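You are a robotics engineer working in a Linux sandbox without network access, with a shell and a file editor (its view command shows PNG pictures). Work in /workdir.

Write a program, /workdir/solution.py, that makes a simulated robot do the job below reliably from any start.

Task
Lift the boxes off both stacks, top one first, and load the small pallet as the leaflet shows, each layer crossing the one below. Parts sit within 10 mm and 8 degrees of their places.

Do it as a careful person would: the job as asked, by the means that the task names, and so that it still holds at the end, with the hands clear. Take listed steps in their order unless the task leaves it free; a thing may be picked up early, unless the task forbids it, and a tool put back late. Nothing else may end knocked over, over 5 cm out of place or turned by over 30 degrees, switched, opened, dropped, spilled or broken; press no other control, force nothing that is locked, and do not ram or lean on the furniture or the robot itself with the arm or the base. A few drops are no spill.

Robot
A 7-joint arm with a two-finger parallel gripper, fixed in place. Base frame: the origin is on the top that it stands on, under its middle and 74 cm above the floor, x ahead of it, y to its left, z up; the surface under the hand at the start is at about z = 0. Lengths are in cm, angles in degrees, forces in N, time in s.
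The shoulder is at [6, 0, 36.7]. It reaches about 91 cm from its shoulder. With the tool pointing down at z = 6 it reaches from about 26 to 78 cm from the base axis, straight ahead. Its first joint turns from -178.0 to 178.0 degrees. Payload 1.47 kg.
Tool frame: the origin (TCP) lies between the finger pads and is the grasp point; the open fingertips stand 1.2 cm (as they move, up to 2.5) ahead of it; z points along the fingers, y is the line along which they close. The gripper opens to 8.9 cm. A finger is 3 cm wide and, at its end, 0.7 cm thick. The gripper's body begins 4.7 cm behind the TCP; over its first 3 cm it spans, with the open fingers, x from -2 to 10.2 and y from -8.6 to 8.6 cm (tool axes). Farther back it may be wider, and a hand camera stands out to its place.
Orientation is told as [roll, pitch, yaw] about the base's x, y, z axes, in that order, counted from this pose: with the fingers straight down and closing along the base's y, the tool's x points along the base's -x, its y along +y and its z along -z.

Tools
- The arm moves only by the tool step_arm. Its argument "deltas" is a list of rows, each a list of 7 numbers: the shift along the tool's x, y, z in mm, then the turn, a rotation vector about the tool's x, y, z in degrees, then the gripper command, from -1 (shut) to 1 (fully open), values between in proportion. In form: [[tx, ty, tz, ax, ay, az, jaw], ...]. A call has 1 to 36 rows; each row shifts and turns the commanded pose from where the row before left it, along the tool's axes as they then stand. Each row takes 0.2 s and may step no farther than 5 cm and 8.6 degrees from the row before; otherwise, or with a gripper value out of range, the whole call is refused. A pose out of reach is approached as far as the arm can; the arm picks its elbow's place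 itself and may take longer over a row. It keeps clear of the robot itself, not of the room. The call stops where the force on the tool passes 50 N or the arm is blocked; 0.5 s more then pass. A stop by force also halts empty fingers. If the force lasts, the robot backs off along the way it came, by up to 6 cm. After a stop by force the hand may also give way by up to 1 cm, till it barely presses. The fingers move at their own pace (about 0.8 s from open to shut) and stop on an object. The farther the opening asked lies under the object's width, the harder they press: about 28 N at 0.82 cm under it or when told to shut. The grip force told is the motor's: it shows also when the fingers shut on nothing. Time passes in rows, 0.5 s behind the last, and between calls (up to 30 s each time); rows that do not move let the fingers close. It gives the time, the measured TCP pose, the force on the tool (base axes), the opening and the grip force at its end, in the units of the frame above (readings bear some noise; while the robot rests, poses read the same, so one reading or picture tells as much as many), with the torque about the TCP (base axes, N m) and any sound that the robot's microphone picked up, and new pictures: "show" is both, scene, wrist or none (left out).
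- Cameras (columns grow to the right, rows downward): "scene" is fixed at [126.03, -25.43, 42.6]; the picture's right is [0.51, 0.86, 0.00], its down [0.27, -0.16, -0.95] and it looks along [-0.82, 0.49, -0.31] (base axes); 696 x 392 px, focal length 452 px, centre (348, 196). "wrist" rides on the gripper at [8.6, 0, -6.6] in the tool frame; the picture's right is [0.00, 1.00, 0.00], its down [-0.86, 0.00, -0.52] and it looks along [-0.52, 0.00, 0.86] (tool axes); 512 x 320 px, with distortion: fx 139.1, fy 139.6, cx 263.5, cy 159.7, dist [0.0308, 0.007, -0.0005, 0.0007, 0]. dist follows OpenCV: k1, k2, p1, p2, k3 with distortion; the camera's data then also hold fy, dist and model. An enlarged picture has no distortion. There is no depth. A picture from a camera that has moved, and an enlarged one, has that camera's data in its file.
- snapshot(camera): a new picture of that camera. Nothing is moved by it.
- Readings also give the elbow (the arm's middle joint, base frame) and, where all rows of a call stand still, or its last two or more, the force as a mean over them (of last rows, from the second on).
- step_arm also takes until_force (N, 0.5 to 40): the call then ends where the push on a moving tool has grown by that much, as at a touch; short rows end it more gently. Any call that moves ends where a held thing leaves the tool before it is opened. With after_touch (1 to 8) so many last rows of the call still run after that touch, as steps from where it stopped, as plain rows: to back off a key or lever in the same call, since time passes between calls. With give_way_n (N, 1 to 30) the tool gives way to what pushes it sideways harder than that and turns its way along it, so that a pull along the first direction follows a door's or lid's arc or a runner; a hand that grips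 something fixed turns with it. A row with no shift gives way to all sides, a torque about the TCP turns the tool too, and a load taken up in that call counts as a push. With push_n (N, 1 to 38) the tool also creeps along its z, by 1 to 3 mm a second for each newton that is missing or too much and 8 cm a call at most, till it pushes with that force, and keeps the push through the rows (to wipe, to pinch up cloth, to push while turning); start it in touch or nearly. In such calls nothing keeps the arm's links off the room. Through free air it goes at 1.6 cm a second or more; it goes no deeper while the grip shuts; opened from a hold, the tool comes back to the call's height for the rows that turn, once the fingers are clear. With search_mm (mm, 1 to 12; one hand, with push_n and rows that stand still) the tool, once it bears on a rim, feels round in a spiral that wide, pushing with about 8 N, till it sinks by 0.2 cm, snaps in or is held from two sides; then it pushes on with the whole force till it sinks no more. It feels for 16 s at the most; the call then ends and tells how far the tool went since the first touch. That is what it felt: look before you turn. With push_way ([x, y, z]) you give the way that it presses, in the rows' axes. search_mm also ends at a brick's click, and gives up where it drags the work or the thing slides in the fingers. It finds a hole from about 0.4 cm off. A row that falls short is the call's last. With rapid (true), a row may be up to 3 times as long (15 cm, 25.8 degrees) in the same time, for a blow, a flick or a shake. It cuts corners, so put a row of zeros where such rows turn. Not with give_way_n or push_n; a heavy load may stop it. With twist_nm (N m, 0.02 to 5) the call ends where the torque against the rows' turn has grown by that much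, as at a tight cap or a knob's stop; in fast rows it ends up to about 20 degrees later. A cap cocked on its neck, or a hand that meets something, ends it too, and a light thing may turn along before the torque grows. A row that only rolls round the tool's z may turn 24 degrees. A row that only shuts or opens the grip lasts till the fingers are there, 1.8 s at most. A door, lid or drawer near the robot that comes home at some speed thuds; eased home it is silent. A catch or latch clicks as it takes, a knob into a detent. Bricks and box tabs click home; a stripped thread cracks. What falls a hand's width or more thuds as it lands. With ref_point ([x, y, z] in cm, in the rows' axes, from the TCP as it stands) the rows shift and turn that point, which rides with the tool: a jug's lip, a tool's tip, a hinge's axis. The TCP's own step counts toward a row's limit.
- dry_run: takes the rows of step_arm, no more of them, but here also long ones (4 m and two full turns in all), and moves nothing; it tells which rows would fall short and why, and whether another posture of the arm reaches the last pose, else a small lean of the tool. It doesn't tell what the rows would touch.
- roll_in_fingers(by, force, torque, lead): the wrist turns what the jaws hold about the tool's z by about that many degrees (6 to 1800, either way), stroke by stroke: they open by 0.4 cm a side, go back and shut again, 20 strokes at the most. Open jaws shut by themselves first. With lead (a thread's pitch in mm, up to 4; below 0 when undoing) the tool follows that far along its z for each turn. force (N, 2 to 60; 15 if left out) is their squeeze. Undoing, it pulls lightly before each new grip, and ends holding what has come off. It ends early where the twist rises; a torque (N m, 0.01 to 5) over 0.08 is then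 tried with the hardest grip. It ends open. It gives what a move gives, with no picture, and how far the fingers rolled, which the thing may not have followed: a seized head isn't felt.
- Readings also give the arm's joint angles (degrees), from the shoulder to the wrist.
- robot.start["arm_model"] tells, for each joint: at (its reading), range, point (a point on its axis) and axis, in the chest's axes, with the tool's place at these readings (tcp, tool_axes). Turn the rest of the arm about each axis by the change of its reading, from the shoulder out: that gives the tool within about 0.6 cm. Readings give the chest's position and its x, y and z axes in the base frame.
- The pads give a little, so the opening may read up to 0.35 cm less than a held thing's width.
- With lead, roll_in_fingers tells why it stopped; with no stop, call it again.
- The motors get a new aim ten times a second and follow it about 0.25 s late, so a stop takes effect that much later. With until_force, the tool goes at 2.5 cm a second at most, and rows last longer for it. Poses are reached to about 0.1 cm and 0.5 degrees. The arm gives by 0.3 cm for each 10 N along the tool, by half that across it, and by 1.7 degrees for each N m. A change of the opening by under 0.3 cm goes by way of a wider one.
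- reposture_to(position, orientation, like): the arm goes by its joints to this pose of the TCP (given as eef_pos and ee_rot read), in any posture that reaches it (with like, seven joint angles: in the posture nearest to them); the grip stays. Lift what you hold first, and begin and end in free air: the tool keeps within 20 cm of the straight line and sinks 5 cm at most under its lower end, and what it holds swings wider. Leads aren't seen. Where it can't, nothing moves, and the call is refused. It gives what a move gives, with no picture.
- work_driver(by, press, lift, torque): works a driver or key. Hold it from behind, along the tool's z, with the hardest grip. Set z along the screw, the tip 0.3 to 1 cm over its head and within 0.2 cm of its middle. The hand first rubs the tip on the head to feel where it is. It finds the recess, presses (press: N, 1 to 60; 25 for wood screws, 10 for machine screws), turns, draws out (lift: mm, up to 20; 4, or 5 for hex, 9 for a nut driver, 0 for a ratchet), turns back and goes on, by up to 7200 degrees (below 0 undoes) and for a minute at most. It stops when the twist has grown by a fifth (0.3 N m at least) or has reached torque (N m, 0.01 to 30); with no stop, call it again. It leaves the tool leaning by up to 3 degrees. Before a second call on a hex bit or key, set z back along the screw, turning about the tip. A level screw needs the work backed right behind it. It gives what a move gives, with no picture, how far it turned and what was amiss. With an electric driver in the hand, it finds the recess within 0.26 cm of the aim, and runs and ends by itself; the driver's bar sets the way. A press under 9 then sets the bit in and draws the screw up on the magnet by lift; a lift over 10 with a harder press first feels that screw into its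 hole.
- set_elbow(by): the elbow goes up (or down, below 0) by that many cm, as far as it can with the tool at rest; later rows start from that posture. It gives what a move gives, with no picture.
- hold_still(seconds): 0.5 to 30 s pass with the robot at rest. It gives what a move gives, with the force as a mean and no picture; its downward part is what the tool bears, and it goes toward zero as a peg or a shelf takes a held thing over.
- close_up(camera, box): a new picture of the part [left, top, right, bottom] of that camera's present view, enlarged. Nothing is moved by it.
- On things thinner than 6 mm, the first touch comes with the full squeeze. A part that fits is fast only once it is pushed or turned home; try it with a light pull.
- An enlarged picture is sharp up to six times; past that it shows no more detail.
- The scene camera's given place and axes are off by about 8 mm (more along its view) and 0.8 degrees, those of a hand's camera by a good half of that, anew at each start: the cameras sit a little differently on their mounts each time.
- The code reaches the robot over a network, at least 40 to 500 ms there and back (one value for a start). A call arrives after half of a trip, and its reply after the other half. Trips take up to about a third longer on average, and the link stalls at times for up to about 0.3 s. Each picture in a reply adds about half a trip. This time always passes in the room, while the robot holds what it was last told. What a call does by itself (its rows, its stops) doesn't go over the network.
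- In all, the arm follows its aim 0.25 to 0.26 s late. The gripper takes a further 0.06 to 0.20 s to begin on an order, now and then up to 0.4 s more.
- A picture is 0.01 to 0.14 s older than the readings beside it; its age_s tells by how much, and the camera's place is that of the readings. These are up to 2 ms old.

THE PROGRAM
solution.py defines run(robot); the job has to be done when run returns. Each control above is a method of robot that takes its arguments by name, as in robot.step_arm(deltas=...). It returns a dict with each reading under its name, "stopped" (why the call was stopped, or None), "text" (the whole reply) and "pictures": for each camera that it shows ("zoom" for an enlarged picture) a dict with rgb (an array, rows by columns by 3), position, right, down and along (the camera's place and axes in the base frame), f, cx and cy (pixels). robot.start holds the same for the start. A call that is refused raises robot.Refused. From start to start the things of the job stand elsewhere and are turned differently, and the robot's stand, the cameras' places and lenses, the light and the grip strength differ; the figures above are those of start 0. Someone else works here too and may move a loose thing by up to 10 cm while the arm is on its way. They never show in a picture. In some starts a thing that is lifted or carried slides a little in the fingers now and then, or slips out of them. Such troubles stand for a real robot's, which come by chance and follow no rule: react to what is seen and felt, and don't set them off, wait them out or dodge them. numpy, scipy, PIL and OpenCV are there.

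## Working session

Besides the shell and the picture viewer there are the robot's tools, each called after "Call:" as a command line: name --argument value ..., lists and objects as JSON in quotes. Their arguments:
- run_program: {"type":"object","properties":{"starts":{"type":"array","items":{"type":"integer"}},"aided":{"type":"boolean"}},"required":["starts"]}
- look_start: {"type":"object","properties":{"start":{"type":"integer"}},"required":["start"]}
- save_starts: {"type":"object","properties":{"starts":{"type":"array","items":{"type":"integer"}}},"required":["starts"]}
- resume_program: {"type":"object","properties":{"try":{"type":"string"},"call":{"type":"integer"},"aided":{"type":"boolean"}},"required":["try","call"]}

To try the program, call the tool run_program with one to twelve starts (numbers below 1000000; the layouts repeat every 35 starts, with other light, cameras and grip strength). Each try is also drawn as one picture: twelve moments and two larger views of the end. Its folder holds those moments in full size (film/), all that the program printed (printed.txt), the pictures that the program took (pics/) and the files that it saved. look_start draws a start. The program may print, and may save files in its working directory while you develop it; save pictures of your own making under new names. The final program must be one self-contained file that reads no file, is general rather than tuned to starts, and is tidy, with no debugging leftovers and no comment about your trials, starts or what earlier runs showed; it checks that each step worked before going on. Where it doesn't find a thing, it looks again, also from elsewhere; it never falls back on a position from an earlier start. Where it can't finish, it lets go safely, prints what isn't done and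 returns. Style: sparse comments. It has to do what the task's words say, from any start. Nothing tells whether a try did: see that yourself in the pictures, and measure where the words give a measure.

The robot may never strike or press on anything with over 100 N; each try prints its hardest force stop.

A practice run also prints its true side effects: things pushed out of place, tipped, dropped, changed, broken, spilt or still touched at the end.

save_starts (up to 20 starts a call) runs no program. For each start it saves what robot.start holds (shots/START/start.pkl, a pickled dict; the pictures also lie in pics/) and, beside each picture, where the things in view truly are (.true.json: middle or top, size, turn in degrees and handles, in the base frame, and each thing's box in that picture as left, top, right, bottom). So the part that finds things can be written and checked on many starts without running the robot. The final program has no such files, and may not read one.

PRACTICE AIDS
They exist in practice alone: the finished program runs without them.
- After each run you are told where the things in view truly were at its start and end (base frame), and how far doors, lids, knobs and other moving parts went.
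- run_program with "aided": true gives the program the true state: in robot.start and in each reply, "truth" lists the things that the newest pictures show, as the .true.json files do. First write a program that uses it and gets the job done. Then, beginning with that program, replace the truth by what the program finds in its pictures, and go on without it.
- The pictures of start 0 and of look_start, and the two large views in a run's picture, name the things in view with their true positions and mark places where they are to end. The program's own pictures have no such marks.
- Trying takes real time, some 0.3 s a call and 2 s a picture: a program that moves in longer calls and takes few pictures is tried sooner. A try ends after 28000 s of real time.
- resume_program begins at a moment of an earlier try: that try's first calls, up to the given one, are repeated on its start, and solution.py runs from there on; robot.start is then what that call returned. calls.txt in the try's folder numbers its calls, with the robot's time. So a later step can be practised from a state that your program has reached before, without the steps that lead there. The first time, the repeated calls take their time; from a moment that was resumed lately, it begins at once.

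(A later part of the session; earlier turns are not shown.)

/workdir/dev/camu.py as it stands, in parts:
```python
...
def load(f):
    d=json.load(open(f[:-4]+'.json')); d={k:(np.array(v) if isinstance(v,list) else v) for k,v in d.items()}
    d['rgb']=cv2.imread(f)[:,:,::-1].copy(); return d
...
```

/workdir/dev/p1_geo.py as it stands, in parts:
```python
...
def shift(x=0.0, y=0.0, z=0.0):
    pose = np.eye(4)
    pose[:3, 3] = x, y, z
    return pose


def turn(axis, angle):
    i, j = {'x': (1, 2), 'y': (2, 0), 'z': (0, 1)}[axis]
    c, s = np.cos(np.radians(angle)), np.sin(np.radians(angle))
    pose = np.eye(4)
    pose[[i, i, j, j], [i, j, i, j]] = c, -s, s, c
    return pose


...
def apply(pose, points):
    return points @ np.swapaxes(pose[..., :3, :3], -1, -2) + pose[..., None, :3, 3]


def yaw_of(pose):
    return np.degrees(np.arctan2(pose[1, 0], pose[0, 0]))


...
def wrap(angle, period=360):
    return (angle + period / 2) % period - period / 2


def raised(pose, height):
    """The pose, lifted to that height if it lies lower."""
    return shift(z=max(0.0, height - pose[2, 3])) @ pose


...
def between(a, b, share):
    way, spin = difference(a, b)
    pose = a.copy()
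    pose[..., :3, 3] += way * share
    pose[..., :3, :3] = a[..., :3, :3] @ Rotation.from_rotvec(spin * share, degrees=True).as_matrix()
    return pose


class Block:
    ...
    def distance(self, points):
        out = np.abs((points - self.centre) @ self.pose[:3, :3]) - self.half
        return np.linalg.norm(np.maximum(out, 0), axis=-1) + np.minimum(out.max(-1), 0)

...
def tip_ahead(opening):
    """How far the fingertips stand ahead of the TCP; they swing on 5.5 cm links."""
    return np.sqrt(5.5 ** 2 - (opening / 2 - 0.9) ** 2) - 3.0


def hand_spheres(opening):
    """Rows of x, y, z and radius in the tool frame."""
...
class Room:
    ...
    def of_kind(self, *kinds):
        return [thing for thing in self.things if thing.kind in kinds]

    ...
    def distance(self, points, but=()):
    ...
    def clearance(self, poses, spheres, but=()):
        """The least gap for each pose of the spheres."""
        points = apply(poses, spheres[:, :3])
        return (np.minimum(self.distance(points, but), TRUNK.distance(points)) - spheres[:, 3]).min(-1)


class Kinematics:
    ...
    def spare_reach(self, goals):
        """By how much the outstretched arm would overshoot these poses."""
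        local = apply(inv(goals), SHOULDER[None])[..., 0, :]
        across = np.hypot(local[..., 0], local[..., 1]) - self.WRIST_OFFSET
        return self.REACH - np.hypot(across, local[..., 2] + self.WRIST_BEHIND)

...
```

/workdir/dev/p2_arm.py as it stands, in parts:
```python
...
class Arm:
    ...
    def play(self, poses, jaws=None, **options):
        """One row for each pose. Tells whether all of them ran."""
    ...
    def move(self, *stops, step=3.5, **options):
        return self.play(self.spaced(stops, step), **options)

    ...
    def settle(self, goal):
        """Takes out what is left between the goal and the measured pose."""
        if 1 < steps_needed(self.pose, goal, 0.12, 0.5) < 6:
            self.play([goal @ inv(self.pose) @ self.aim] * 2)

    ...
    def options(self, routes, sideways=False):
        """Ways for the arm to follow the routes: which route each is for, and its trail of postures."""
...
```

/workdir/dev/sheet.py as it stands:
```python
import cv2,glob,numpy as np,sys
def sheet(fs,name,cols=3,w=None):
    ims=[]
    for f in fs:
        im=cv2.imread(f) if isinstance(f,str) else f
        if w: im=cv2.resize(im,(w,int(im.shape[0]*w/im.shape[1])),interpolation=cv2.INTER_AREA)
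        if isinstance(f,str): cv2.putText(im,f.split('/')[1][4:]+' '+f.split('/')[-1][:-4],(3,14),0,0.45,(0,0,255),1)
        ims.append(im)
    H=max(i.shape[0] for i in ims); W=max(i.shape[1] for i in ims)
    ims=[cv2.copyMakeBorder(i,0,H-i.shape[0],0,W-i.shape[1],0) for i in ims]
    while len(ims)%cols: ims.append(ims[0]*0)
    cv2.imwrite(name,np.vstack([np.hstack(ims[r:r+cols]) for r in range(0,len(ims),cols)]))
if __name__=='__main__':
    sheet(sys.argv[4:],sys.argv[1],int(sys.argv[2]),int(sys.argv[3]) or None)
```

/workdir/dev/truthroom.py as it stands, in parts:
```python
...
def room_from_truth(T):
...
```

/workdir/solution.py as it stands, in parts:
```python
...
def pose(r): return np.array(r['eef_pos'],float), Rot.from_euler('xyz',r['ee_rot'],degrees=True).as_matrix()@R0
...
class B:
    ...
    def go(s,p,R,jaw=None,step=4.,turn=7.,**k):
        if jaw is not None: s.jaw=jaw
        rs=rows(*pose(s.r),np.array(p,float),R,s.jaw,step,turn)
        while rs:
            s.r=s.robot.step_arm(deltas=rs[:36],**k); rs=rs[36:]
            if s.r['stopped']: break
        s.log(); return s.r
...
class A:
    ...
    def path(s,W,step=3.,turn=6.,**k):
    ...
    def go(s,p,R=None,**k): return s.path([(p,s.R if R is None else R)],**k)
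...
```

View /workdir/start0/pics/000_scene.png

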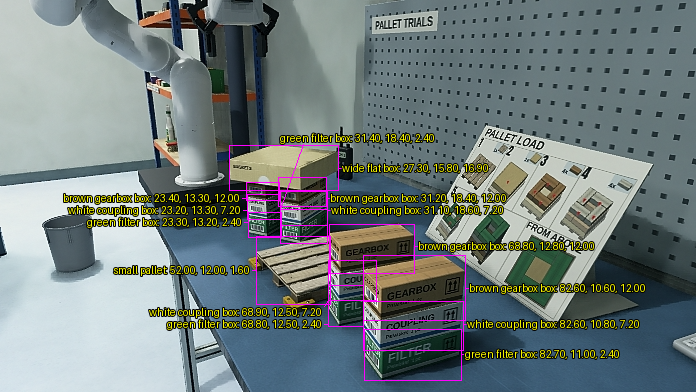

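```bash
cd /workdir; cat dev/survey_prog.py; python3 -c "
import pickle
L=pickle.load(open('dev/layouts.pkl','rb'))
for t in L[0]: print(t)
s=pickle.load(open('shots/0/start.pkl','rb'))
print(s.keys()); print(s['arm_model'])
"; ls runs; nproc; free -g
```

```text
import numpy as np, cv2, pickle, time
from scipy.spatial.transform import Rotation as Rot
np.set_printoptions(precision=2,suppress=True,linewidth=200)
R0=np.diag([-1.,1,-1])
def rz(a): return Rot.from_euler('z',a,degrees=True).as_matrix()
def ry(a): return Rot.from_euler('y',a,degrees=True).as_matrix()
def rx(a): return Rot.from_euler('x',a,degrees=True).as_matrix()
def pose(r): return np.array(r['eef_pos'],float), Rot.from_euler('xyz',r['ee_rot'],degrees=True).as_matrix()@R0
def rpy(R): return Rot.from_matrix(R@R0).as_euler('xyz',degrees=True).tolist()
def rows(p0,Ra,p1,Rb,jaw,step=4.0,turn=7.):
    rv=Rot.from_matrix(Ra.T@Rb).as_rotvec(degrees=True)
    n=int(max(1,np.ceil(np.linalg.norm(p1-p0)/step),np.ceil(np.linalg.norm(rv)/turn)))
    out=[];R=Ra
    for i in range(n):
        out.append([*(R.T@(p1-p0)/n*10),*(rv/n),jaw]); R=R@Rot.from_rotvec(rv/n,degrees=True).as_matrix()
    return [[float(v) for v in r] for r in out]
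class B:
    def __init__(s,robot): s.robot=robot; s.r=robot.start; s.jaw=1
    def go(s,p,R,jaw=None,step=4.,turn=7.,**k):
        if jaw is not None: s.jaw=jaw
        rs=rows(*pose(s.r),np.array(p,float),R,s.jaw,step,turn)
        while rs:
            s.r=s.robot.step_arm(deltas=rs[:36],**k); rs=rs[36:]
            if s.r['stopped']: break
        s.log(); return s.r
    def log(s,t=''):
        r=s.r; print(t,r['clock'],r['eef_pos'],r['ee_rot'],'q',r['joint angles'],'F',r['contact_force'],'T',r['wrist_torque'],'o',r['opening'],r['grip_force'],r['stopped'])
class Kin:
    def __init__(s,start):
        m=start['arm_model']; s.q0=np.array(m['at']); s.lim=np.array(m['range'])
        o=np.array([0,0,36.7])
        s.P=np.array(m['point'],float)+o; A=np.array(m['axis'],float); s.A=A/np.linalg.norm(A,axis=1)[:,None]
        s.tcp=np.array(m['tcp'])+o; s.T=Rot.from_matrix(np.array(m['tool_axes']).T).as_matrix()
    def fk(s,q):
        q=np.atleast_2d(q); n=len(q); R=np.tile(np.eye(3),(n,1,1)); t=np.zeros((n,3)); P=[];A=[]
        for j in range(7):
            p=R@s.P[j]+t; P.append(p); A.append(R@s.A[j])
            R=R@Rot.from_rotvec(np.outer(q[:,j]-s.q0[j],s.A[j]),degrees=True).as_matrix()
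            t=p-R@s.P[j]
        return R@s.tcp+t,R@s.T,np.stack(P,1),np.stack(A,1)
    def ik(s,p,R,q,like=None,it=60):
        q=np.array(np.atleast_2d(q),float); like=q.copy() if like is None else like
        for i in range(it):
            pp,RR,P,A=s.fk(q)
            e=np.hstack([(p-pp)/30,Rot.from_matrix(R@RR.transpose(0,2,1)).as_rotvec()])
            J=np.concatenate([np.cross(A,pp[:,None]-P)/30,A],2).transpose(0,2,1)
            Ji=J.transpose(0,2,1)@np.linalg.inv(J@J.transpose(0,2,1)+1e-3*np.eye(6))
            z=np.radians(like-q)*(.2 if i<it-15 else 0)
            d=z+np.einsum('nij,nj->ni',Ji,e-np.einsum('nij,nj->ni',J,z))
            d=np.degrees(d); d/=np.maximum(1,np.abs(d).max(1,keepdims=True)/20)
            q=np.clip(q+d,s.lim[:,0]+5,s.lim[:,1]-5)
        return q,np.linalg.norm(e,axis=1)*30
def frame(az,pitch,s):
    z=rz(az)@ry(pitch)@np.array([1.,0,0]); y=s*rz(az)@ry(pitch)@np.array([0,0,1.])
    return np.stack([np.cross(y,z),y,z],1)
def tip(o): 
    c=(o/2+2.6-3.5)/5.5
    return 1.2+5.5*np.sqrt(1-c*c)-4.2
class A:
    def __init__(s,robot):
        s.robot=robot; s.r=robot.start; s.o=8.9; s.p,s.R=pose(s.r); s.K=Kin(robot.start)
    def log(s,t='',who=None):
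        r=s.r; print(t,r['clock'],r['eef_pos'],r['ee_rot'],'q',np.round(r['joint angles']).astype(int).tolist(),'F',r['contact_force'],'T',r['wrist_torque'],'o',r['opening'],r['grip_force'],r['stopped'] or '', r.get('sound',''))
        if who:
            for t in s.find(who): print('      ',t['name'],t['centre'],t['yaw'],t['tilt'],t['foot_top_z'])
    def find(s,n): return [t for t in s.r['truth'] if t['name'].startswith(n)]
    def path(s,W,step=3.,turn=6.,**k):
        rs=[]
        for w in W:
            p,R=np.array(w[0],float),w[1]
            o=w[2] if len(w)>2 else s.o
            rr=rows(s.p,s.R,p,R,0,step,turn)
            for i,r in enumerate(rr): r[6]=float(np.clip((s.o+(o-s.o)*(i+1)/len(rr))/4.45-1,-1,1))
            rs+=rr; s.p,s.R,s.o=p,R,o
        while rs:
            s.r=s.robot.step_arm(deltas=rs[:36],**k); rs=rs[36:]
            if s.r['stopped']: s.p,s.R=pose(s.r); break
        return s.r
    def go(s,p,R=None,**k): return s.path([(p,s.R if R is None else R)],**k)
    def grip(s,o,**k):
        s.o=o; s.r=s.robot.step_arm(deltas=[[0,0,0,0,0,0,float(np.clip(o/4.45-1,-1,1))]],**k)
    def rep(s,p,R,seed):
        q,e=s.K.ik(np.array(p,float),R,seed); pass
        s.r=s.robot.reposture_to(position=[float(v) for v in p],orientation=rpy(R),like=q[0].tolist()); s.p,s.R=np.array(p,float),R
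    def zoom(s,P,w=100):
        c=s.robot.start['pictures']['scene']; Q=np.array([c['right'],c['down'],c['along']])@(np.array(P)-c['position'])
        u,v=c['cx']+c['f']*Q[0]/Q[2],c['cy']+c['f']*Q[1]/Q[2]
        u=np.clip(u,w,696-w); v=np.clip(v,w*.56,392-w*.56)
        r=s.robot.close_up(camera='scene',box=[int(u-w),int(v-w*.56),int(u+w),int(v+w*.56)]); s.r['truth']=r['truth']
def run(robot):
    a=A(robot); out=[]; truth={}
    CAM=np.array([8.6,0,-6.6])
    def note(r):
        for t in r['truth']: truth[(t['name'],tuple(t['centre']))]=t
    def shot(tag,box):
        r=robot.close_up(camera='wrist',box=box); note(r); out.append((tag,r['pictures']['zoom'],a.r['eef_pos'],a.r['ee_rot']))
    def view(az,r,z,turn,lean):
        R=rz(az)@ry(-lean)@rz(180+turn)@R0; p=np.array([6,0,z])+r*rz(az)[:,0]
        return p,R
    note(robot.start)
    az=np.degrees(np.arctan2(a.p[1],a.p[0]-6))
    a.go([a.p[0],a.p[1],48])
    a.rep(*view(az,36,50,0,25),[az,0,0,100,0,70,0]); shot('v1',[0,0,512,320])
    P=[t for t in truth.values() if t['name'].startswith('small')][0]; c=np.array(P['centre'])
    az=np.degrees(np.arctan2(c[1],c[0]-6)); r=np.hypot(c[1],c[0]-6)
    a.go(*view(az,max(r-8,33),50,0,22)); shot('v2',[0,0,512,320]); shot('v2z',[110,10,410,200])
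    a.go(*view(az,r,32,90,0)); shot('v3',[0,0,512,320]); shot('v3z',[140,20,390,180])
    a.go(*view(az,r,32,0,0)); shot('v4z',[140,20,390,180])
    a.go(*view(az,r,32,-90,0)); shot('v5',[0,0,512,320]); shot('v5z',[140,20,390,180])
    L=[t for t in truth.values() if 'leaflet' in t['name']]
    if L:
        s=robot.start['pictures']['scene']; Q=np.array([s['right'],s['down'],s['along']])@(np.array(L[0]['centre'])-s['position'])
        a.zoom(np.array(L[0]['centre'])+rz(L[0]['yaw'])[:,0]*8,min(300,21*s['f']/Q[2]))
    print(a.r['stopped'],a.r['joint angles'])
    pickle.dump((out,list(truth.values())),open('survey.pkl','wb'))
{'name': 'wide flat box', 'centre': [27.3, 15.8, 16.9], 'size': [19.0, 19.0, 5.0], 'yaw': 35.0, 'tilt': 0, 'foot_top_z': [14.4, 19.4], 'box': [229, 145, 338, 190]}
{'name': 'brown gearbox box', 'centre': [23.4, 13.3, 12.0], 'size': [13.0, 5.6, 4.8], 'yaw': 124.0, 'tilt': 0, 'foot_top_z': [9.6, 14.4], 'box': [246, 182, 279, 200]}
{'name': 'brown gearbox box', 'centre': [31.2, 18.4, 12.0], 'size': [13.0, 5.6, 4.8], 'yaw': 123.0, 'tilt': 0, 'foot_top_z': [9.6, 14.4], 'box': [278, 177, 326, 206]}
{'name': 'brown gearbox box', 'centre': [68.8, 12.8, 12.0], 'size': [13.0, 5.6, 4.8], 'yaw': -101.0, 'tilt': 0, 'foot_top_z': [9.6, 14.4], 'box': [329, 224, 414, 273]}
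{'name': 'brown gearbox box', 'centre': [82.6, 10.6, 12.0], 'size': [13.0, 5.6, 4.8], 'yaw': -98.0, 'tilt': 0, 'foot_top_z': [9.6, 14.4], 'box': [363, 255, 465, 320]}
{'name': 'white coupling box', 'centre': [23.2, 13.3, 7.2], 'size': [13.0, 5.6, 4.8], 'yaw': 124.0, 'tilt': 0, 'foot_top_z': [4.8, 9.6], 'box': [247, 194, 280, 219]}
{'name': 'white coupling box', 'centre': [31.1, 18.6, 7.2], 'size': [13.0, 5.6, 4.8], 'yaw': 124.0, 'tilt': 0, 'foot_top_z': [4.8, 9.6], 'box': [280, 191, 327, 225]}
{'name': 'white coupling box', 'centre': [68.9, 12.5, 7.2], 'size': [13.0, 5.6, 4.8], 'yaw': -101.0, 'tilt': 0, 'foot_top_z': [4.8, 9.6], 'box': [328, 260, 376, 300]}
{'name': 'white coupling box', 'centre': [82.6, 10.8, 7.2], 'size': [13.0, 5.6, 4.8], 'yaw': -99.0, 'tilt': 0, 'foot_top_z': [4.8, 9.6], 'box': [363, 301, 463, 350]}
{'name': 'green filter box', 'centre': [23.3, 13.2, 2.4], 'size': [13.0, 5.6, 4.8], 'yaw': 123.0, 'tilt': 0, 'foot_top_z': [0.0, 4.8], 'box': [248, 212, 281, 237]}
{'name': 'green filter box', 'centre': [31.4, 18.4, 2.4], 'size': [13.0, 5.6, 4.8], 'yaw': 123.0, 'tilt': 0, 'foot_top_z': [0.0, 4.8], 'box': [280, 209, 327, 243]}
{'name': 'green filter box', 'centre': [68.8, 12.5, 2.4], 'size': [13.0, 5.6, 4.8], 'yaw': -100.0, 'tilt': 0, 'foot_top_z': [0.0, 4.8], 'box': [328, 285, 363, 326]}
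{'name': 'green filter box', 'centre': [82.7, 11.0, 2.4], 'size': [13.0, 5.6, 4.8], 'yaw': -97.0, 'tilt': 0, 'foot_top_z': [0.0, 4.8], 'box': [364, 329, 461, 380]}
{'name': 'small pallet', 'centre': [52.0, 12.0, 1.6], 'size': [20.0, 20.0, 3.1], 'yaw': 0.0, 'tilt': 0, 'foot_top_z': [0.0, 3.1], 'box': [256, 236, 330, 304]}
{'name': 'pallet load leaflet', 'centre': [70, 49.2, 13.3], 'yaw': -10.0}
dict_keys(['stopped', 'text', 'clock', 'eef_pos', 'ee_rot', 'contact_force', 'wrist_torque', 'opening', 'grip_force', 'joint angles', 'elbow', 'chest position', 'chest axes', 'pictures', 'arm_model'])
{'at': [78.44, -55.61, -44.07, 125.39, -35.53, 98.99, -136.56], 'range': [[-175.0, 175.0], [-116.0, 118.0], [-175.0, 175.0], [-3.0, 181.0], [-175.0, 175.0], [-95.0, 178.0], [-175.0, 175.0]], 'point': [[6.0, 0.0, 0.0], [6.0, 0.0, 0.0], [1.15, -23.69, 16.55], [5.16, -22.33, 19.67], [32.11, -3.04, 31.25], [32.11, -3.04, 31.25], [37.64, 2.19, 21.55]], 'axis': [[0.0, 0.0, 1.0], [-0.9797, 0.2005, 0.0], [-0.1654, -0.8084, 0.5649], [-0.6252, 0.5289, 0.5739], [0.7176, 0.6787, 0.1563], [-0.6871, 0.7266, -0.0001], [0.0001, 0.0, -1.0]], 'slides': [False, False, False, False, False, False, False], 'tcp': [37.64, 2.19, 6.57], 'tool_axes': [[-1.0, 0.0007, -0.0001], [0.0007, 1.0, 0.0], [0.0001, 0.0, -1.0]]}
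002_start1
004_start1
005_start0
005_start1
006_start0
007_start1
008_start0
010_start3
011_start134
011_start2
011_start44
011_start45
011_start48
011_start49
011_start52
011_start54
011_start61
011_start63
011_start68
2
               total        used        free      shared  buff/cache   available
Mem:               3           0           3           0           0           3
Swap:              0           0           0
```

```bash
cd /workdir; cat > dev/build.py <<'E'
import sys
open('/workdir/solution.py','w').write(''.join(open('/workdir/dev/'+n+'.py').read() for n in sys.argv[1:]))
E
cat > dev/x_common.py <<'E'

np.set_printoptions(precision=2,suppress=True,linewidth=200)
import time
class Dev:
    def __init__(s,robot):
        s.robot=robot; s.T=robot.start['truth']
        P=[t for t in s.T if t['name'].startswith('small')]
        w=[t for t in s.T if t['name'].startswith('wide')][0]['centre']
        for k,L in LAYOUTS.items():
            w2=[t for t in L if t['name'].startswith('wide')][0]['centre']
            if np.allclose(w,w2,atol=.15): s.L=L; s.k=k
        s.room=room_from_truth(s.L); s.arm=Arm(robot,s.room); s.f=open('log.txt','w')
    def p(s,*a): print(*a,file=s.f,flush=True)
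    def zoom(s,P,w=70):
        c=s.robot.start['pictures']['scene']; Q=np.array([c['right'],c['down'],c['along']])@(np.array(P)-c['position'])
        u,v=c['cx']+c['f']*Q[0]/Q[2],c['cy']+c['f']*Q[1]/Q[2]
        u=np.clip(u,w,696-w); v=np.clip(v,w*.56,392-w*.56)
        return s.robot.close_up(camera='scene',box=[int(u-w),int(v-w*.56),int(u+w),int(v+w*.56)])['truth']
    def log(s,t,who=None,frame=None):
        r=s.arm.reading; s.p(t,r['clock'],r['eef_pos'],r['ee_rot'],'q',np.round(r['joint angles']).astype(int).tolist(),'F',r['contact_force'],'T',r['wrist_torque'],'o',r['opening'],r['grip_force'],r['stopped'] or '', r.get('sound',''))
        if who:
            T=s.zoom(s.arm.pose[:3,3],110)
            for t in T:
                if t['name'].startswith(who) and np.linalg.norm(np.array(t['centre'])-s.arm.pose[:3,3])<20:
                    c=np.array(t['centre']); y=t['yaw']
                    if frame is not None: c=apply(inv(frame),c[None])[0]; y=wrap(y-yaw_of(frame),90)
                    s.p('      ',t['name'],c,round(y,1),'tilt',t['tilt'],t['foot_top_z'])
E
python3 - <<'E'
import pickle
L=pickle.load(open('/workdir/dev/layouts.pkl','rb'))
S={k:[{a:b for a,b in t.items() if a in('name','centre','yaw')} for t in v] for k,v in L.items()}
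open('/workdir/dev/x_layouts.py','w').write('\nLAYOUTS='+repr(S)+'\n')
E
cat > dev/x_wide.py <<'E'

def lower_tip(opening, roll):
    return shift(0, -np.sign(roll) * opening / 2, tip_ahead(opening))

def tipped(pose, angle):
    return pose @ shift(9.5, 0, -2.5) @ turn('y', angle) @ shift(-9.5, 0, 2.5)

def plan_wide(arm, room):
    box, pallet = room.of_kind('wide')[0], room.of_kind('pallet')[0]
    plans = []
    for side, roll, dest, tilt in itertools.product(range(4), (-90, 90), range(4), (20, 27, 34)):
        source = box.pose @ turn('z', 90 * side)
        rest = pallet.pose @ shift(z=4.05) @ turn('z', 90 * dest)
        edge = apply(source, np.array([[x, y, -3.0] for x in np.arange(-9.5, -6, 0.1) for y in (-1.5, 0, 1.5)]))
        free = room.distance(edge, but=[box]).reshape(-1, 3).min(1) > 0.35
        depth = min(2.6, 0.1 * np.cumprod(free).sum() - 0.1)
        grip = shift(depth - 9.5 - tip_ahead(5)) @ turn('y', 90) @ turn('z', roll)
        take, land = source @ grip, tipped(rest, tilt) @ grip
        low = rest @ shift(depth * np.cos(np.radians(tilt)) - 9.5, 0, -1.8) @ turn('y', 90 + tilt) @ turn('z', roll) @ inv(lower_tip(OPEN, roll))
        out = rest @ shift(-4) @ inv(rest) @ low
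        route = [raised(take @ shift(z=-5), 30), take @ shift(z=-5), take, raised(take, 25), raised(rest @ grip, 25), raised(land, 22), land, low, out, raised(out, 22)]
        plans.append(dict(route=route, depth=depth, roll=roll, tilt=tilt, rest=rest, grip=grip, side=side, dest=dest, source=source))
    def gap(plan):
        r = plan['route']
        def line(a, b): return np.array([between(a, b, s) for s in np.linspace(0, 1, 6)])
        skin = np.hstack([apply(inv(plan['grip']), box.skin((5, 5, 2))), np.zeros((50, 1))])
        hand = hand_spheres(OPEN)[24:]
        return min(room.clearance(line(r[0], r[1]), hand_spheres(OPEN)).min(),
                   room.clearance(line(r[1], r[2]), hand, [box]).min(),
                   room.clearance(np.vstack([line(r[3], r[4]), line(r[4], r[5])]), np.vstack([hand, skin]), [box]).min(),
                   room.clearance(line(r[5], r[6]), np.vstack([hand, skin]), [box, pallet]).min(),
                   room.clearance(np.vstack([line(r[6], r[7]), line(r[7], r[8]), line(r[8], r[9])]), hand, [box]).min())
    for plan in plans: plan['gap'] = gap(plan)
    plans = [p for p in plans if p['gap'] > 0.7 and p['depth'] > 1.2]
    which, trails = arm.options([p['route'] for p in plans], sideways=True)
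    ease = arm.model.ease(trails, room, but=[box])
    travel = np.abs(np.diff(trails, axis=1)).sum((1, 2))
    score = np.minimum(ease, 4) + np.array([min(plans[i]['gap'], 2) + 2 * plans[i]['depth'] - abs(plans[i]['tilt'] - 27) / 14 for i in which]) - travel / 400
    order = np.argsort(-score)
    return [(plans[which[i]], trails[i], ease[i], score[i]) for i in order if ease[i] > 0.5]

def run(robot):
    d = Dev(robot); arm, room = d.arm, d.room
    t = time.process_time()
    plans = plan_wide(arm, room)
    plan, trail, ease, score = plans[0]
    d.p(time.process_time() - t, {k: plan[k] for k in ('depth', 'roll', 'tilt', 'side', 'dest', 'gap')}, ease, trail[0], trail[-1])
    r, rest, roll = plan['route'], plan['rest'], plan['roll']
    arm.travel(trail[0]); d.log('travel')
    arm.go(r[1]); arm.settle(r[1]); d.log('pre')
    arm.move(r[2], step=1, until_force=8); d.log('in', 'wide', plan['source'])
    arm.grip(0); d.log('shut', 'wide', plan['source'])
    arm.go(shift(z=1.5) @ r[2], step=0.5); arm.play([arm.aim] * 3); d.log('lift', 'wide', plan['source'])
    arm.go(r[3], r[4], r[5], step=2.5); arm.play([arm.aim] * 3); d.log('over', 'wide', rest)
    arm.go(shift(z=2.5) @ r[6], step=2.5)
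    arm.move(shift(z=-1) @ r[6], step=0.4, until_force=1.5); d.log('land', 'wide', rest)
    tip = arm.aim @ lower_tip(arm.opening, roll)
    os_ = np.linspace(arm.opening, OPEN, 9)[1:]
    arm.play([tip @ inv(lower_tip(o, roll)) for o in os_], list(os_)); d.log('open', 'wide', rest)
    arm.move(r[7], step=0.7, until_force=6); d.log('low', 'wide', rest)
    arm.go(r[8], step=0.6); d.log('out', 'wide', rest)
    arm.go(r[9]); d.log('up', 'wide', rest)
E
cat > dev/t_wide.py <<'E'
import sys,pickle,time
sys.path.insert(0,'/workdir')
exec(open('/workdir/solution.py').read())
class R: pass
for k in map(int,sys.argv[1:]):
    r=R(); r.start=pickle.load(open(f'/workdir/shots/{k}/start.pkl','rb'))
    room=room_from_truth(LAYOUTS[k]); arm=Arm(r,room); t=time.time()
    P=plan_wide(arm,room)
    if not P: print(k,'none'); continue
    plan,trail,ease,score=P[0]
    print(k,len(P),'%.1fs'%(time.time()-t),{a:round(float(plan[a]),1) for a in ('depth','roll','tilt','side','dest','gap')},'ease %.1f'%ease,trail[0].round(),trail[-1].round())
E
python3 dev/build.py p1_geo p2_arm truthroom x_layouts x_common x_wide; python3 dev/t_wide.py 0 1 2
```

```text
0 98 0.8s {'depth': 2.6, 'roll': 90.0, 'tilt': 27.0, 'side': 1.0, 'dest': 1.0, 'gap': 3.0} ease 6.7 [-34.  28.  12. 116.  36. 117. 115.] [-29.  26.   7. 115.  54.  80. 127.]
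1 none
2 none
```

```bash
cd /workdir; cat > tmp/dbg.py <<'E'
import sys,pickle,time
src=open('/workdir/solution.py').read()
src=src.replace("    plans = [p for p in plans if p['gap'] > 0.7","    for p in plans:\n        if p['tilt']==27 and p['dest']==1: print(p['side'],p['roll'],round(p['gap'],1),round(p['depth'],1),p['route'][1][:3,3])\n    plans = [p for p in plans if p['gap'] > 0.7")
src=src.replace("    order = np.argsort(-score)","    order = np.argsort(-score); print(len(plans),len(which),np.sort(ease)[-5:])")
exec(src)
class R: pass
for k in map(int,sys.argv[1:]):
    r=R(); r.start=pickle.load(open(f'/workdir/shots/{k}/start.pkl','rb'))
    room=room_from_truth(LAYOUTS[k]); arm=Arm(r,room); t=time.time()
    print([(b.kind,b.centre,round(yaw_of(b.pose))) for b in room.of_kind('wide','pallet')])
    P=plan_wide(arm,room)
E
python3 tmp/dbg.py 1 2
```

```text
[('wide', array([  7.4, -38.3,  16.9]), -3), ('pallet', array([ 32. , -28. ,   1.6]), 0)]
0 -90 1.9 1.7 [ -7.64 -37.51  16.9 ]
0 90 1.9 1.7 [ -7.64 -37.51  16.9 ]
1 -90 3.0 2.6 [  6.66 -52.44  16.9 ]
1 90 3.0 2.6 [  6.66 -52.44  16.9 ]
2 -90 -2.4 1.5 [ 22.64 -39.1   16.9 ]
2 90 -2.4 1.5 [ 22.64 -39.1   16.9 ]
3 -90 -8.3 2.6 [  8.14 -24.16  16.9 ]
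3 90 -8.3 2.6 [  8.14 -24.16  16.9 ]
12 0 []
[('wide', array([ 74.8, -15.8,  16.9]), 178), ('pallet', array([ 48. , -12. ,   1.6]), -180)]
0 -90 0.7 1.6 [ 89.95 -16.33  16.9 ]
0 90 2.2 1.6 [ 89.95 -16.33  16.9 ]
1 -90 0.7 2.6 [75.29 -1.65 16.9 ]
1 90 3.0 2.6 [75.29 -1.65 16.9 ]
2 -90 -2.5 1.5 [ 59.55 -15.27  16.9 ]
2 90 -2.5 1.5 [ 59.55 -15.27  16.9 ]
3 -90 0.7 2.6 [ 74.31 -29.95  16.9 ]
3 90 3.0 2.6 [ 74.31 -29.95  16.9 ]
30 0 []
```

Call:
run_program --starts '[0]' --aided true

```text
start 0: the program ran to its end; ended at 43 s after 23 calls; force stops 0; side effects: none; picture: runs/012_start0/film.png
truly, at the start (base frame, cm): wide flat box middle [27.3, 15.8, 16.9], turned 35.0 degrees; brown gearbox box middle [23.4, 13.3, 12.0], turned 124.0 degrees; brown gearbox box middle [31.2, 18.4, 12.0], turned 123.0 degrees; brown gearbox box middle [68.8, 12.8, 12.0], turned -101.0 degrees; brown gearbox box middle [82.6, 10.6, 12.0], turned -98.0 degrees; white coupling box middle [23.2, 13.3, 7.2], turned 124.0 degrees; white coupling box middle [31.1, 18.6, 7.2], turned 124.0 degrees; white coupling box middle [68.9, 12.5, 7.2], turned -101.0 degrees; white coupling box middle [82.6, 10.8, 7.2], turned -99.0 degrees; green filter box middle [23.3, 13.2, 2.4], turned 123.0 degrees; green filter box middle [31.4, 18.4, 2.4], turned 123.0 degrees; green filter box middle [68.8, 12.5, 2.4], turned -100.0 degrees; green filter box middle [82.7, 11.0, 2.4], turned -97.0 degrees; small pallet middle [52.0, 12.0, 1.6], turned 0.0 degrees
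truly, at the end (base frame, cm): wide flat box middle [51.9, 12.9, 5.6], turned 0.0 degrees; brown gearbox box middle [23.4, 13.3, 12.0], turned 124.0 degrees; brown gearbox box middle [31.2, 18.4, 12.0], turned 123.0 degrees; brown gearbox box middle [68.8, 12.8, 12.0], turned -101.0 degrees; brown gearbox box middle [82.6, 10.6, 12.0], turned -98.0 degrees; white coupling box middle [23.2, 13.3, 7.2], turned 124.0 degrees; white coupling box middle [31.1, 18.6, 7.2], turned 124.0 degrees; white coupling box middle [68.9, 12.5, 7.2], turned -101.0 degrees; white coupling box middle [82.6, 10.8, 7.2], turned -99.0 degrees; green filter box middle [23.3, 13.2, 2.4], turned 123.0 degrees; green filter box middle [31.4, 18.4, 2.4], turned 123.0 degrees; green filter box middle [68.8, 12.5, 2.4], turned -100.0 degrees; green filter box middle [82.7, 11.0, 2.4], turned -97.0 degrees; small pallet middle [52.0, 11.8, 1.6], turned 0.0 degrees
```

```bash
cd /workdir; cat runs/012_start0/log.txt; ls runs/012_start0/pics; python3 dev/sheet.py tmp/s.png 3 520 runs/012_start0/pics/*zoom*.png
```

```text
0.758969829 {'depth': 2.6, 'roll': 90, 'tilt': 27, 'side': 1, 'dest': 1, 'gap': np.float64(2.9535915996801014)} 6.74764585309849 [-34.43  28.45  12.34 116.3   35.67 117.13 114.97] [-28.66  26.33   6.63 115.45  54.1   79.93 126.68]
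travel 6.6 [35.42, 4.17, 29.99] [90.0, -0.1, 34.9] q [-33, 28, 10, 116, 36, 118, 114] F [0.2, -0.8, -1.2] T [-0.02, -0.02, -0.02] o 8.86 0.0  
pre 8.6 [35.42, 4.12, 16.83] [90.0, -0.2, 34.9] q [-30, 47, 8, 111, 32, 106, 107] F [-0.7, -0.8, -0.7] T [0.0, -0.01, -0.01] o 8.86 0.1  
in 11.5 [32.49, 8.38, 16.84] [90.0, -0.1, 34.9] q [-29, 43, 11, 120, 35, 100, 105] F [0.3, 0.9, 0.1] T [0.0, 0.03, 0.0] o 8.86 0.0  
       wide flat box [0. 0. 0.] -0.0 tilt 0 [14.4, 19.4]
shut 14.4 [32.52, 8.36, 16.84] [90.1, 0.0, 35.0] q [-29, 43, 11, 120, 34, 100, 106] F [0.9, -0.6, -0.2] T [-0.02, 0.0, -0.03] o 4.92 26.7  
       wide flat box [ 0.   0.  -0.1] -0.0 tilt 0 [14.3, 19.4]
lift 18.1 [32.53, 8.34, 18.4] [89.6, 0.0, 35.0] q [-29, 40, 11, 122, 35, 101, 106] F [0.6, -0.1, -2.1] T [-0.21, -0.16, -0.01] o 4.92 26.8  
       wide flat box [0.  0.  1.4] -0.0 tilt 0 [15.7, 20.9]
over 24.5 [52.0, 5.96, 22.0] [63.0, -0.1, 0.0] q [-24, 24, 7, 119, 58, 76, 127] F [-0.1, 0.6, -2.4] T [-0.22, 0.01, -0.03] o 4.92 26.7  
       wide flat box [ 2.1   0.   12.15] 0.0 tilt 27 [11.2, 24.5]
land 29.4 [51.97, 6.08, 13.7] [63.4, 0.0, -0.1] q [-23, 36, 7, 116, 60, 71, 119] F [0.3, -0.3, -1.8] T [0.0, 0.1, -0.1] o 4.92 26.8 stopped in row 10: the force on the tool changed by as much as was asked; the commanded pose now lies on the row's line, as far along as the tool got 
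       wide flat box [2.2  0.1  3.95] 0.0 tilt 27 [3.1, 16.1]
open 32.5 [52.02, 7.84, 15.01] [63.1, 0.0, -0.1] q [-22, 33, 8, 118, 61, 70, 120] F [0.4, -0.9, -0.7] T [-0.08, -0.03, 0.04] o 8.9 0.3  
       wide flat box [2.6  0.   3.85] 0.0 tilt 26 [3.1, 16.0]
low 36.9 [51.94, 5.72, 8.4] [62.8, 0.2, -0.1] q [-22, 44, 6, 113, 60, 68, 115] F [-0.5, 1.4, -0.5] T [0.09, 0.0, -0.02] o 8.82 0.1  
       wide flat box [1.3  0.1  0.65] 0.0 tilt 5 [3.1, 9.6]
out 40.0 [51.93, 1.71, 8.48] [62.6, -0.1, -0.1] q [-25, 45, 4, 110, 57, 72, 115] F [0.1, 0.9, -0.3] T [0.03, 0.02, -0.01] o 8.84 0.1  
       wide flat box [ 0.9   0.1  -0.05] 0.0 tilt 0 [3.1, 8.1]
up 42.7 [52.02, 1.8, 22.03] [62.6, -0.1, -0.1] q [-25, 26, 3, 116, 55, 81, 126] F [-0.1, 0.2, 1.0] T [0.01, -0.03, 0.04] o 8.84 0.1  
       wide flat box [ 0.9   0.1  -0.05] 0.0 tilt 0 [3.1, 8.1]
000_scene.json
000_scene.png
000_wrist.json
000_wrist.png
005_zoom.json
005_zoom.png
008_zoom.json
008_zoom.png
012_zoom.json
012_zoom.png
016_zoom.json
016_zoom.png
019_zoom.json
019_zoom.png
022_zoom.json
022_zoom.png
025_zoom.json
025_zoom.png
027_zoom.json
027_zoom.png
030_zoom.json
030_zoom.png
```

View /workdir/tmp/s.png

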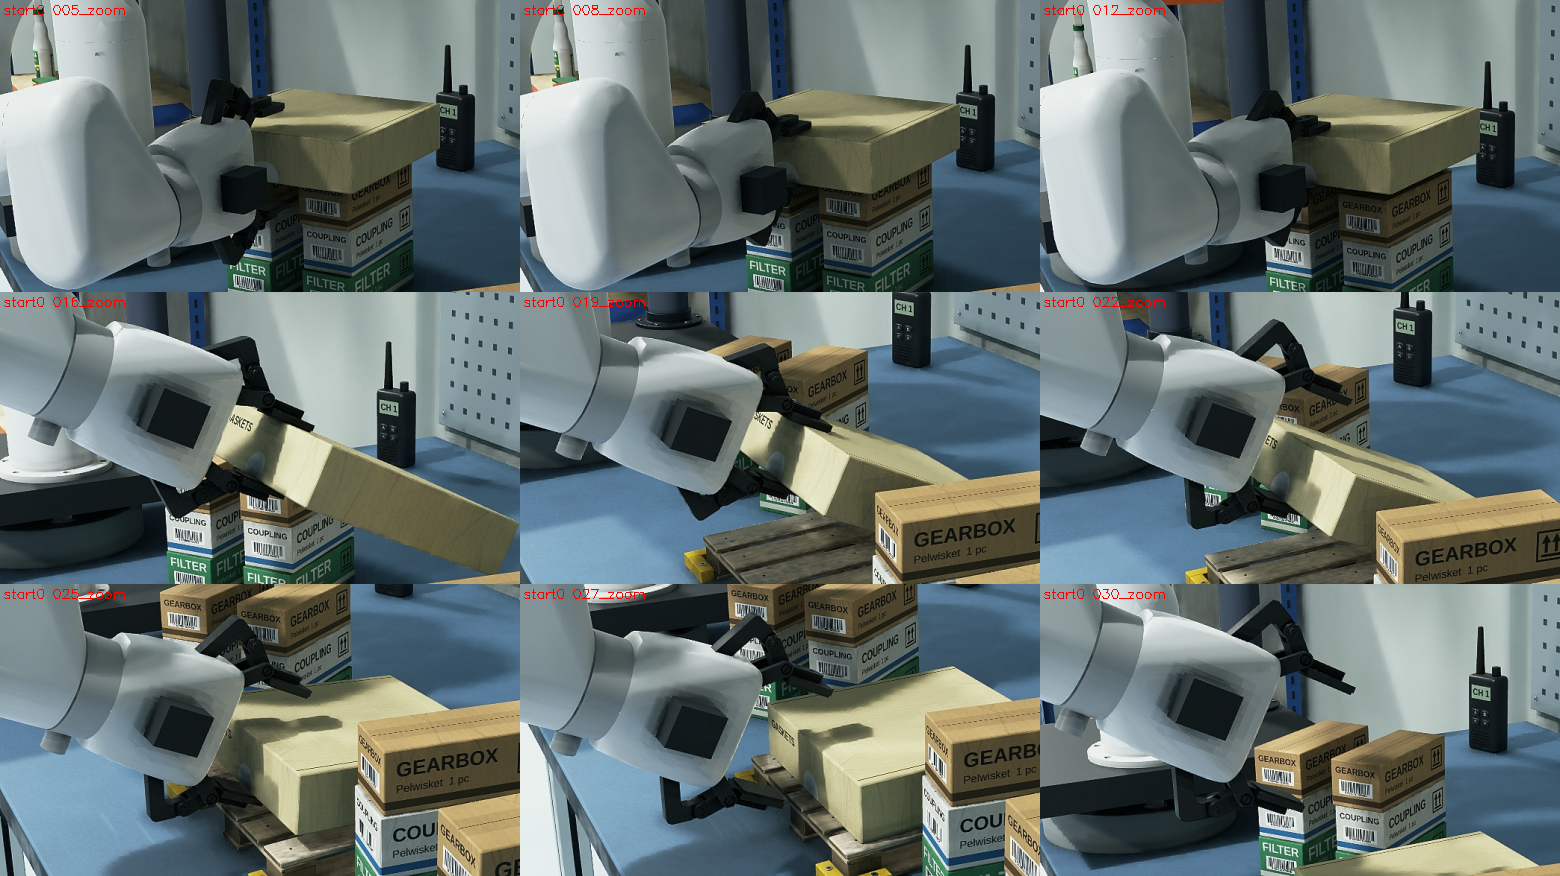

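```bash
cd /workdir; cat > dev/x_wide.py <<'E'

def line(*stops, count=6):
    return np.array([between(a, b, share) for a, b in zip(stops, stops[1:]) for share in np.linspace(0, 1, count)])

class WideMove:
    """One way to take the wide box by an edge and to lay it down, far edge first."""
    def __init__(self, source, grip, depth, rest, tilt):
        self.source, self.grip, self.depth, self.rest, self.tilt = source, grip, depth, rest, tilt
        self.take, self.land = source @ grip, self.tipped(tilt) @ grip
        self.before = self.take @ shift(z=-depth - 3)
        self.lifted, self.over = raised(self.take, 25), shift(z=12) @ self.land

    def tipped(self, angle):
        return self.rest @ shift(9.5, 0, -2.5) @ turn('y', angle) @ shift(-9.5, 0, 2.5)

    def opened(self, pose, opening):
        """The pose that leaves the lower fingertip where it is while the hand opens."""
        return pose @ shift(0, np.sign(self.grip[2, 1]) * (opening - 5) / 2, tip_ahead(5) - tip_ahead(opening))

    def lowering(self, pose):
        """The near edge goes down its arc on the lower finger, which then draws out."""
        slope, edge = np.radians(self.tilt), np.array([[-9.5, 0, -2.5]])
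        height = self.depth * np.sin(slope) + 0.9
        angles = np.linspace(self.tilt, np.degrees(np.arcsin(height / 19)), 5)
        arc = np.array([apply(self.tipped(angle), edge)[0] for angle in angles])
        stops = [shift(*(point - arc[0])) @ pose for point in arc[1:]]
        return stops + [shift(*(-(self.depth + 1.5) * self.rest[:3, 0])) @ stops[-1]]

    @property
    def route(self):
        *_, low, out = self.lowering(self.opened(self.land, OPEN))
        return [raised(self.before, 28), self.before, self.take, self.lifted, self.over, self.land, low, out, raised(out, 22)]

def plan_wide(arm, room):
    box, pallet = room.of_kind('wide')[0], room.of_kind('pallet')[0]
    hand, moves = hand_spheres(OPEN), []
    for side, skew, roll in itertools.product(range(4), (0, -20, 20, -38, 38), (-90, 90)):
        source = box.pose @ turn('z', 90 * side)
        depths = np.arange(2.6, 1.2, -0.1)
        sink = 1.5 * abs(np.sin(np.radians(skew)))
        grips = np.array([shift(depth - sink - 9.5) @ turn('z', skew) @ shift(-tip_ahead(5)) @ turn('y', 90) @ turn('z', roll) for depth in depths])
        fits = (room.clearance(source @ grips, hand_spheres(5.2)[:24], [box]) > -0.1 ) 
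        tips = np.array([[x, -np.sign(roll) * 3.2, tip_ahead(5), 0] for x in (-1.5, 0, 1.5)])
        fits = (room.clearance(source @ grips, tips, [box]) > 0.4) & (room.clearance(source @ grips, hand[24:]) > 0.7) & (depths - sink > 1.3)
        if not fits.any():
            continue
        depth, grip = depths[fits][0], grips[fits][0]
        load = np.vstack([hand[24:], np.pad(apply(inv(grip), box.skin((5, 5, 2))), ((0, 0), (0, 1)))])
        for dest, tilt in itertools.product(range(4), (24, 33, 42)):
            move = WideMove(source, grip, depth, pallet.pose @ shift(z=4.05) @ turn('z', 90 * dest), tilt)
            route = move.route
            if arm.model.spare_reach(np.array(route)).min() < 0.5:
                continue
            gap = min(room.clearance(line(*route[:2]), hand).min(),
                      room.clearance(line(*route[1:4], count=4), hand[24:], [box]).min(),
                      room.clearance(line(*route[3:6]), load, [box, pallet]).min(),
                      room.clearance(line(*route[5:], count=4), hand[24:], [box]).min())
            move.info = dict(side=side, skew=skew, roll=roll, dest=dest, tilt=tilt, depth=depth - sink, gap=gap)
            if gap > 0.7:
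                moves.append((min(gap, 2) + 2 * (depth - sink) - abs(skew) / 30 - tilt / 15, move))
    moves = sorted(moves, key=lambda entry: -entry[0])[:60]
    which, trails = arm.options([move.route for _, move in moves], sideways=True)
    ease = arm.model.ease(trails, room, but=[box])
    score = np.minimum(ease, 4) + np.array([moves[i][0] for i in which]) - np.abs(np.diff(trails, axis=1)).sum((1, 2)) / 400
    return [(moves[which[i]][1], trails[i], ease[i], score[i]) for i in np.argsort(-score) if ease[i] > 0.5]
E
cat > dev/t_wide.py <<'E'
import sys,pickle,time
sys.path.insert(0,'/workdir')
exec(open('/workdir/solution.py').read())
class R: pass
for k in map(int,sys.argv[1:]):
    r=R(); r.start=pickle.load(open(f'/workdir/shots/{k}/start.pkl','rb'))
    room=room_from_truth(LAYOUTS[k]); arm=Arm(r,room); t=time.time()
    try: P=plan_wide(arm,room)
    except Exception as e: print(k,repr(e)); continue
    if not P: print(k,'none'); continue
    plan,trail,ease,score=P[0]
    print(k,len(P),'%.1fs'%(time.time()-t),' '.join('%s %g'%(a,round(float(b),1)) for a,b in plan.info.items()),'ease %.1f'%ease,trail[0].round().astype(int),trail[-1].round().astype(int))
E
python3 dev/build.py p1_geo p2_arm truthroom x_layouts x_common x_wide; python3 dev/t_wide.py $(seq 0 34)
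```

```text
0 511 1.7s side 1 skew 0 roll 90 dest 1 tilt 24 depth 2.6 gap 2.8 ease 6.7 [-28  31   5 114  36 118 111] [-24  28   1 114  57  84 124]
1 87 0.6s side 0 skew 0 roll -90 dest 1 tilt 24 depth 1.6 gap 3.2 ease 5.2 [-114   43  -31  101   61  130  -69] [-66  61  -5  54  27 127 -68]
2 34 0.5s side 1 skew 20 roll 90 dest 1 tilt 24 depth 2.1 gap 2.8 ease 6.5 [ 23  54  -3  78 -86  91  41] [ 22  13   7 139 -74  74  70]
3 135 0.8s side 0 skew 0 roll 90 dest 1 tilt 24 depth 1.6 gap 3.2 ease 4.4 [-121   49  -19   85   44  137  108] [-71  61   4  55  22 125 116]
4 262 1.0s side 0 skew 0 roll 90 dest 1 tilt 24 depth 1.6 gap 3.2 ease 4.5 [-83  53  -5  75  40 136 116] [-31  53  17  72  17 115 120]
5 258 0.9s side 0 skew 0 roll 90 dest 1 tilt 24 depth 1.6 gap 3.2 ease 4.3 [-72  47 -22  89  38 137 102] [-22  52   3  71  24 118 114]
6 138 0.8s side 1 skew 20 roll 90 dest 1 tilt 24 depth 2.1 gap 2.8 ease 5.1 [-26  15 -29 144  45 112 100] [-16  56 -14  67  51 115 133]
7 103 1.0s side 0 skew 0 roll -90 dest 1 tilt 24 depth 1.5 gap 2 ease 5.6 [-79  32 -34 120  39 126 -84] [-24  31   5 107  22 104 -71]
8 439 1.4s side 1 skew 0 roll 90 dest 1 tilt 24 depth 2.6 gap 2.6 ease 2.7 [-30  61   0  59   2 150  92] [-16  47   3  80  29 112 117]
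9 238 0.9s side 0 skew 0 roll -90 dest 1 tilt 24 depth 1.6 gap 3.2 ease 5.2 [-69  42 -31 103  60 130 -70] [-23  60  -6  56  25 127 -71]
10 387 1.4s side 1 skew 0 roll -90 dest 1 tilt 24 depth 2.6 gap 2.8 ease 4.0 [-85  68  38  60  10 142 -47] [-50  63  49  73  -1 113 -44]
11 154 0.8s side 1 skew 38 roll 90 dest 1 tilt 24 depth 1.7 gap 2 ease 6.2 [-87  22  -3 130  28 116 102] [-73  58   4  64  26 124 132]
12 276 0.9s side 1 skew -20 roll 90 dest 1 tilt 24 depth 2.1 gap 2.3 ease 4.2 [-102   73   46   57    8  142  140] [-77  62  60  95   0  96 137]
13 377 1.2s side 1 skew 0 roll -90 dest 1 tilt 24 depth 2.5 gap 2.9 ease 4.1 [-66  80  64  61  -3 144 -30] [-53  74  71  87 -10  97 -23]
14 485 1.6s side 1 skew 0 roll 90 dest 1 tilt 24 depth 2.6 gap 2.2 ease 4.0 [-80  58  19  69  16 140 119] [-42  57  34  72   8 113 128]
15 308 1.2s side 1 skew 0 roll -90 dest 1 tilt 24 depth 2.6 gap 1.6 ease 3.5 [-34  76  59  63  -7 147 -40] [-16  72  67  80 -13 111 -32]
16 103 0.5s side 0 skew 0 roll -90 dest 1 tilt 24 depth 1.6 gap 3.2 ease 6.3 [ -4  26 -35 130  49 120 -79] [ 37  49  -3  77  36 112 -61]
17 253 0.9s side 2 skew 0 roll 90 dest 1 tilt 24 depth 1.5 gap 2.4 ease 5.1 [ -9  51   8  81  32 132 119] [-17  28  -8 114  59  87 123]
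18 51 0.5s side 0 skew 0 roll -90 dest 1 tilt 24 depth 1.6 gap 2.9 ease 4.7 [-107   45  -31   98   52  134  -75] [-65  62  -8  54  29 128 -69]
19 381 1.0s side 2 skew 0 roll -90 dest 1 tilt 24 depth 1.6 gap 3.2 ease 5.8 [-23  43  16  96  25 125 -63] [-29  28   6 114  55  83 -55]
20 267 0.9s side 1 skew -20 roll 90 dest 1 tilt 24 depth 2.1 gap 1.9 ease 4.0 [-25  62  19  63  21 141 123] [ -1  47  30  92  26  95 124]
21 121 0.8s side 0 skew 0 roll 90 dest 1 tilt 24 depth 1.6 gap 3 ease 5.8 [-123   31  -34  122   56  122  105] [-70  61   3  55  23 126 115]
22 152 0.7s side 2 skew 0 roll 90 dest 1 tilt 24 depth 1.6 gap 2.4 ease 6.0 [-12  41   7  97  35 124 116] [-18  28  -6 114  59  87 123]
23 438 1.7s side 1 skew 0 roll -90 dest 1 tilt 24 depth 2.6 gap 2.8 ease 7.2 [-37  21  -3 132  40 112 -74] [-25  28   2 114  57  84 -55]
24 163 0.9s side 0 skew 0 roll -90 dest 1 tilt 24 depth 1.5 gap 3.2 ease 5.7 [-119   38  -32  110   63  125  -69] [-70  56  -3  63  21 124 -73]
25 109 0.6s side 0 skew 0 roll 90 dest 1 tilt 24 depth 1.6 gap 3.2 ease 6.3 [ -2  27 -35 129  52 120 102] [ 43  47  -2  81  40 107 123]
26 378 1.4s side 1 skew 0 roll 90 dest 1 tilt 24 depth 2.6 gap 2.8 ease 3.7 [ -6  69 -43  63  -3 144  49] [  7  64 -50  67  52 135  94]
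27 609 1.9s side 1 skew 0 roll -90 dest 1 tilt 24 depth 2.6 gap 2.5 ease 6.8 [-91  26   3 123  32 116 -73] [-84  31   4 109  47  91 -57]
28 393 1.4s side 1 skew 0 roll 90 dest 1 tilt 33 depth 2.6 gap 3.1 ease 5.5 [-57  37 -18 107  38 127 103] [-37  56  -8  61  46 107 131]
29 262 1.1s side 1 skew 20 roll -90 dest 1 tilt 24 depth 2.1 gap 2.8 ease 4.8 [-29  12  -2 145  43 107 -75] [-22  42   1  92  43 101 -48]
30 198 0.7s side 0 skew 0 roll -90 dest 1 tilt 24 depth 1.6 gap 1.9 ease 4.2 [-15  49 -31  90  50 138 -75] [ 34  53  -9  70  34 119 -66]
31 194 0.7s side 1 skew -20 roll -90 dest 1 tilt 24 depth 2.1 gap 1.9 ease 4.5 [-36  78  59  60   3 139 -31] [-25  70  68  93  -4  89 -32]
32 57 0.9s side 1 skew -20 roll 90 dest 1 tilt 24 depth 2.1 gap 0.9 ease 7.2 [-56  21  -3 132  42 112 107] [-42  25   5 120  63  78 116]
33 203 0.8s side 2 skew 0 roll 90 dest 1 tilt 24 depth 1.5 gap 2.5 ease 5.9 [-68  45  18  93  27 125 120] [-77  33   5 106  52  87 127]
34 488 1.5s side 1 skew 0 roll -90 dest 1 tilt 24 depth 2.6 gap 2.3 ease 7.5 [-23  21  -2 131  48 109 -71] [-20  28  -5 114  59  86 -56]
```

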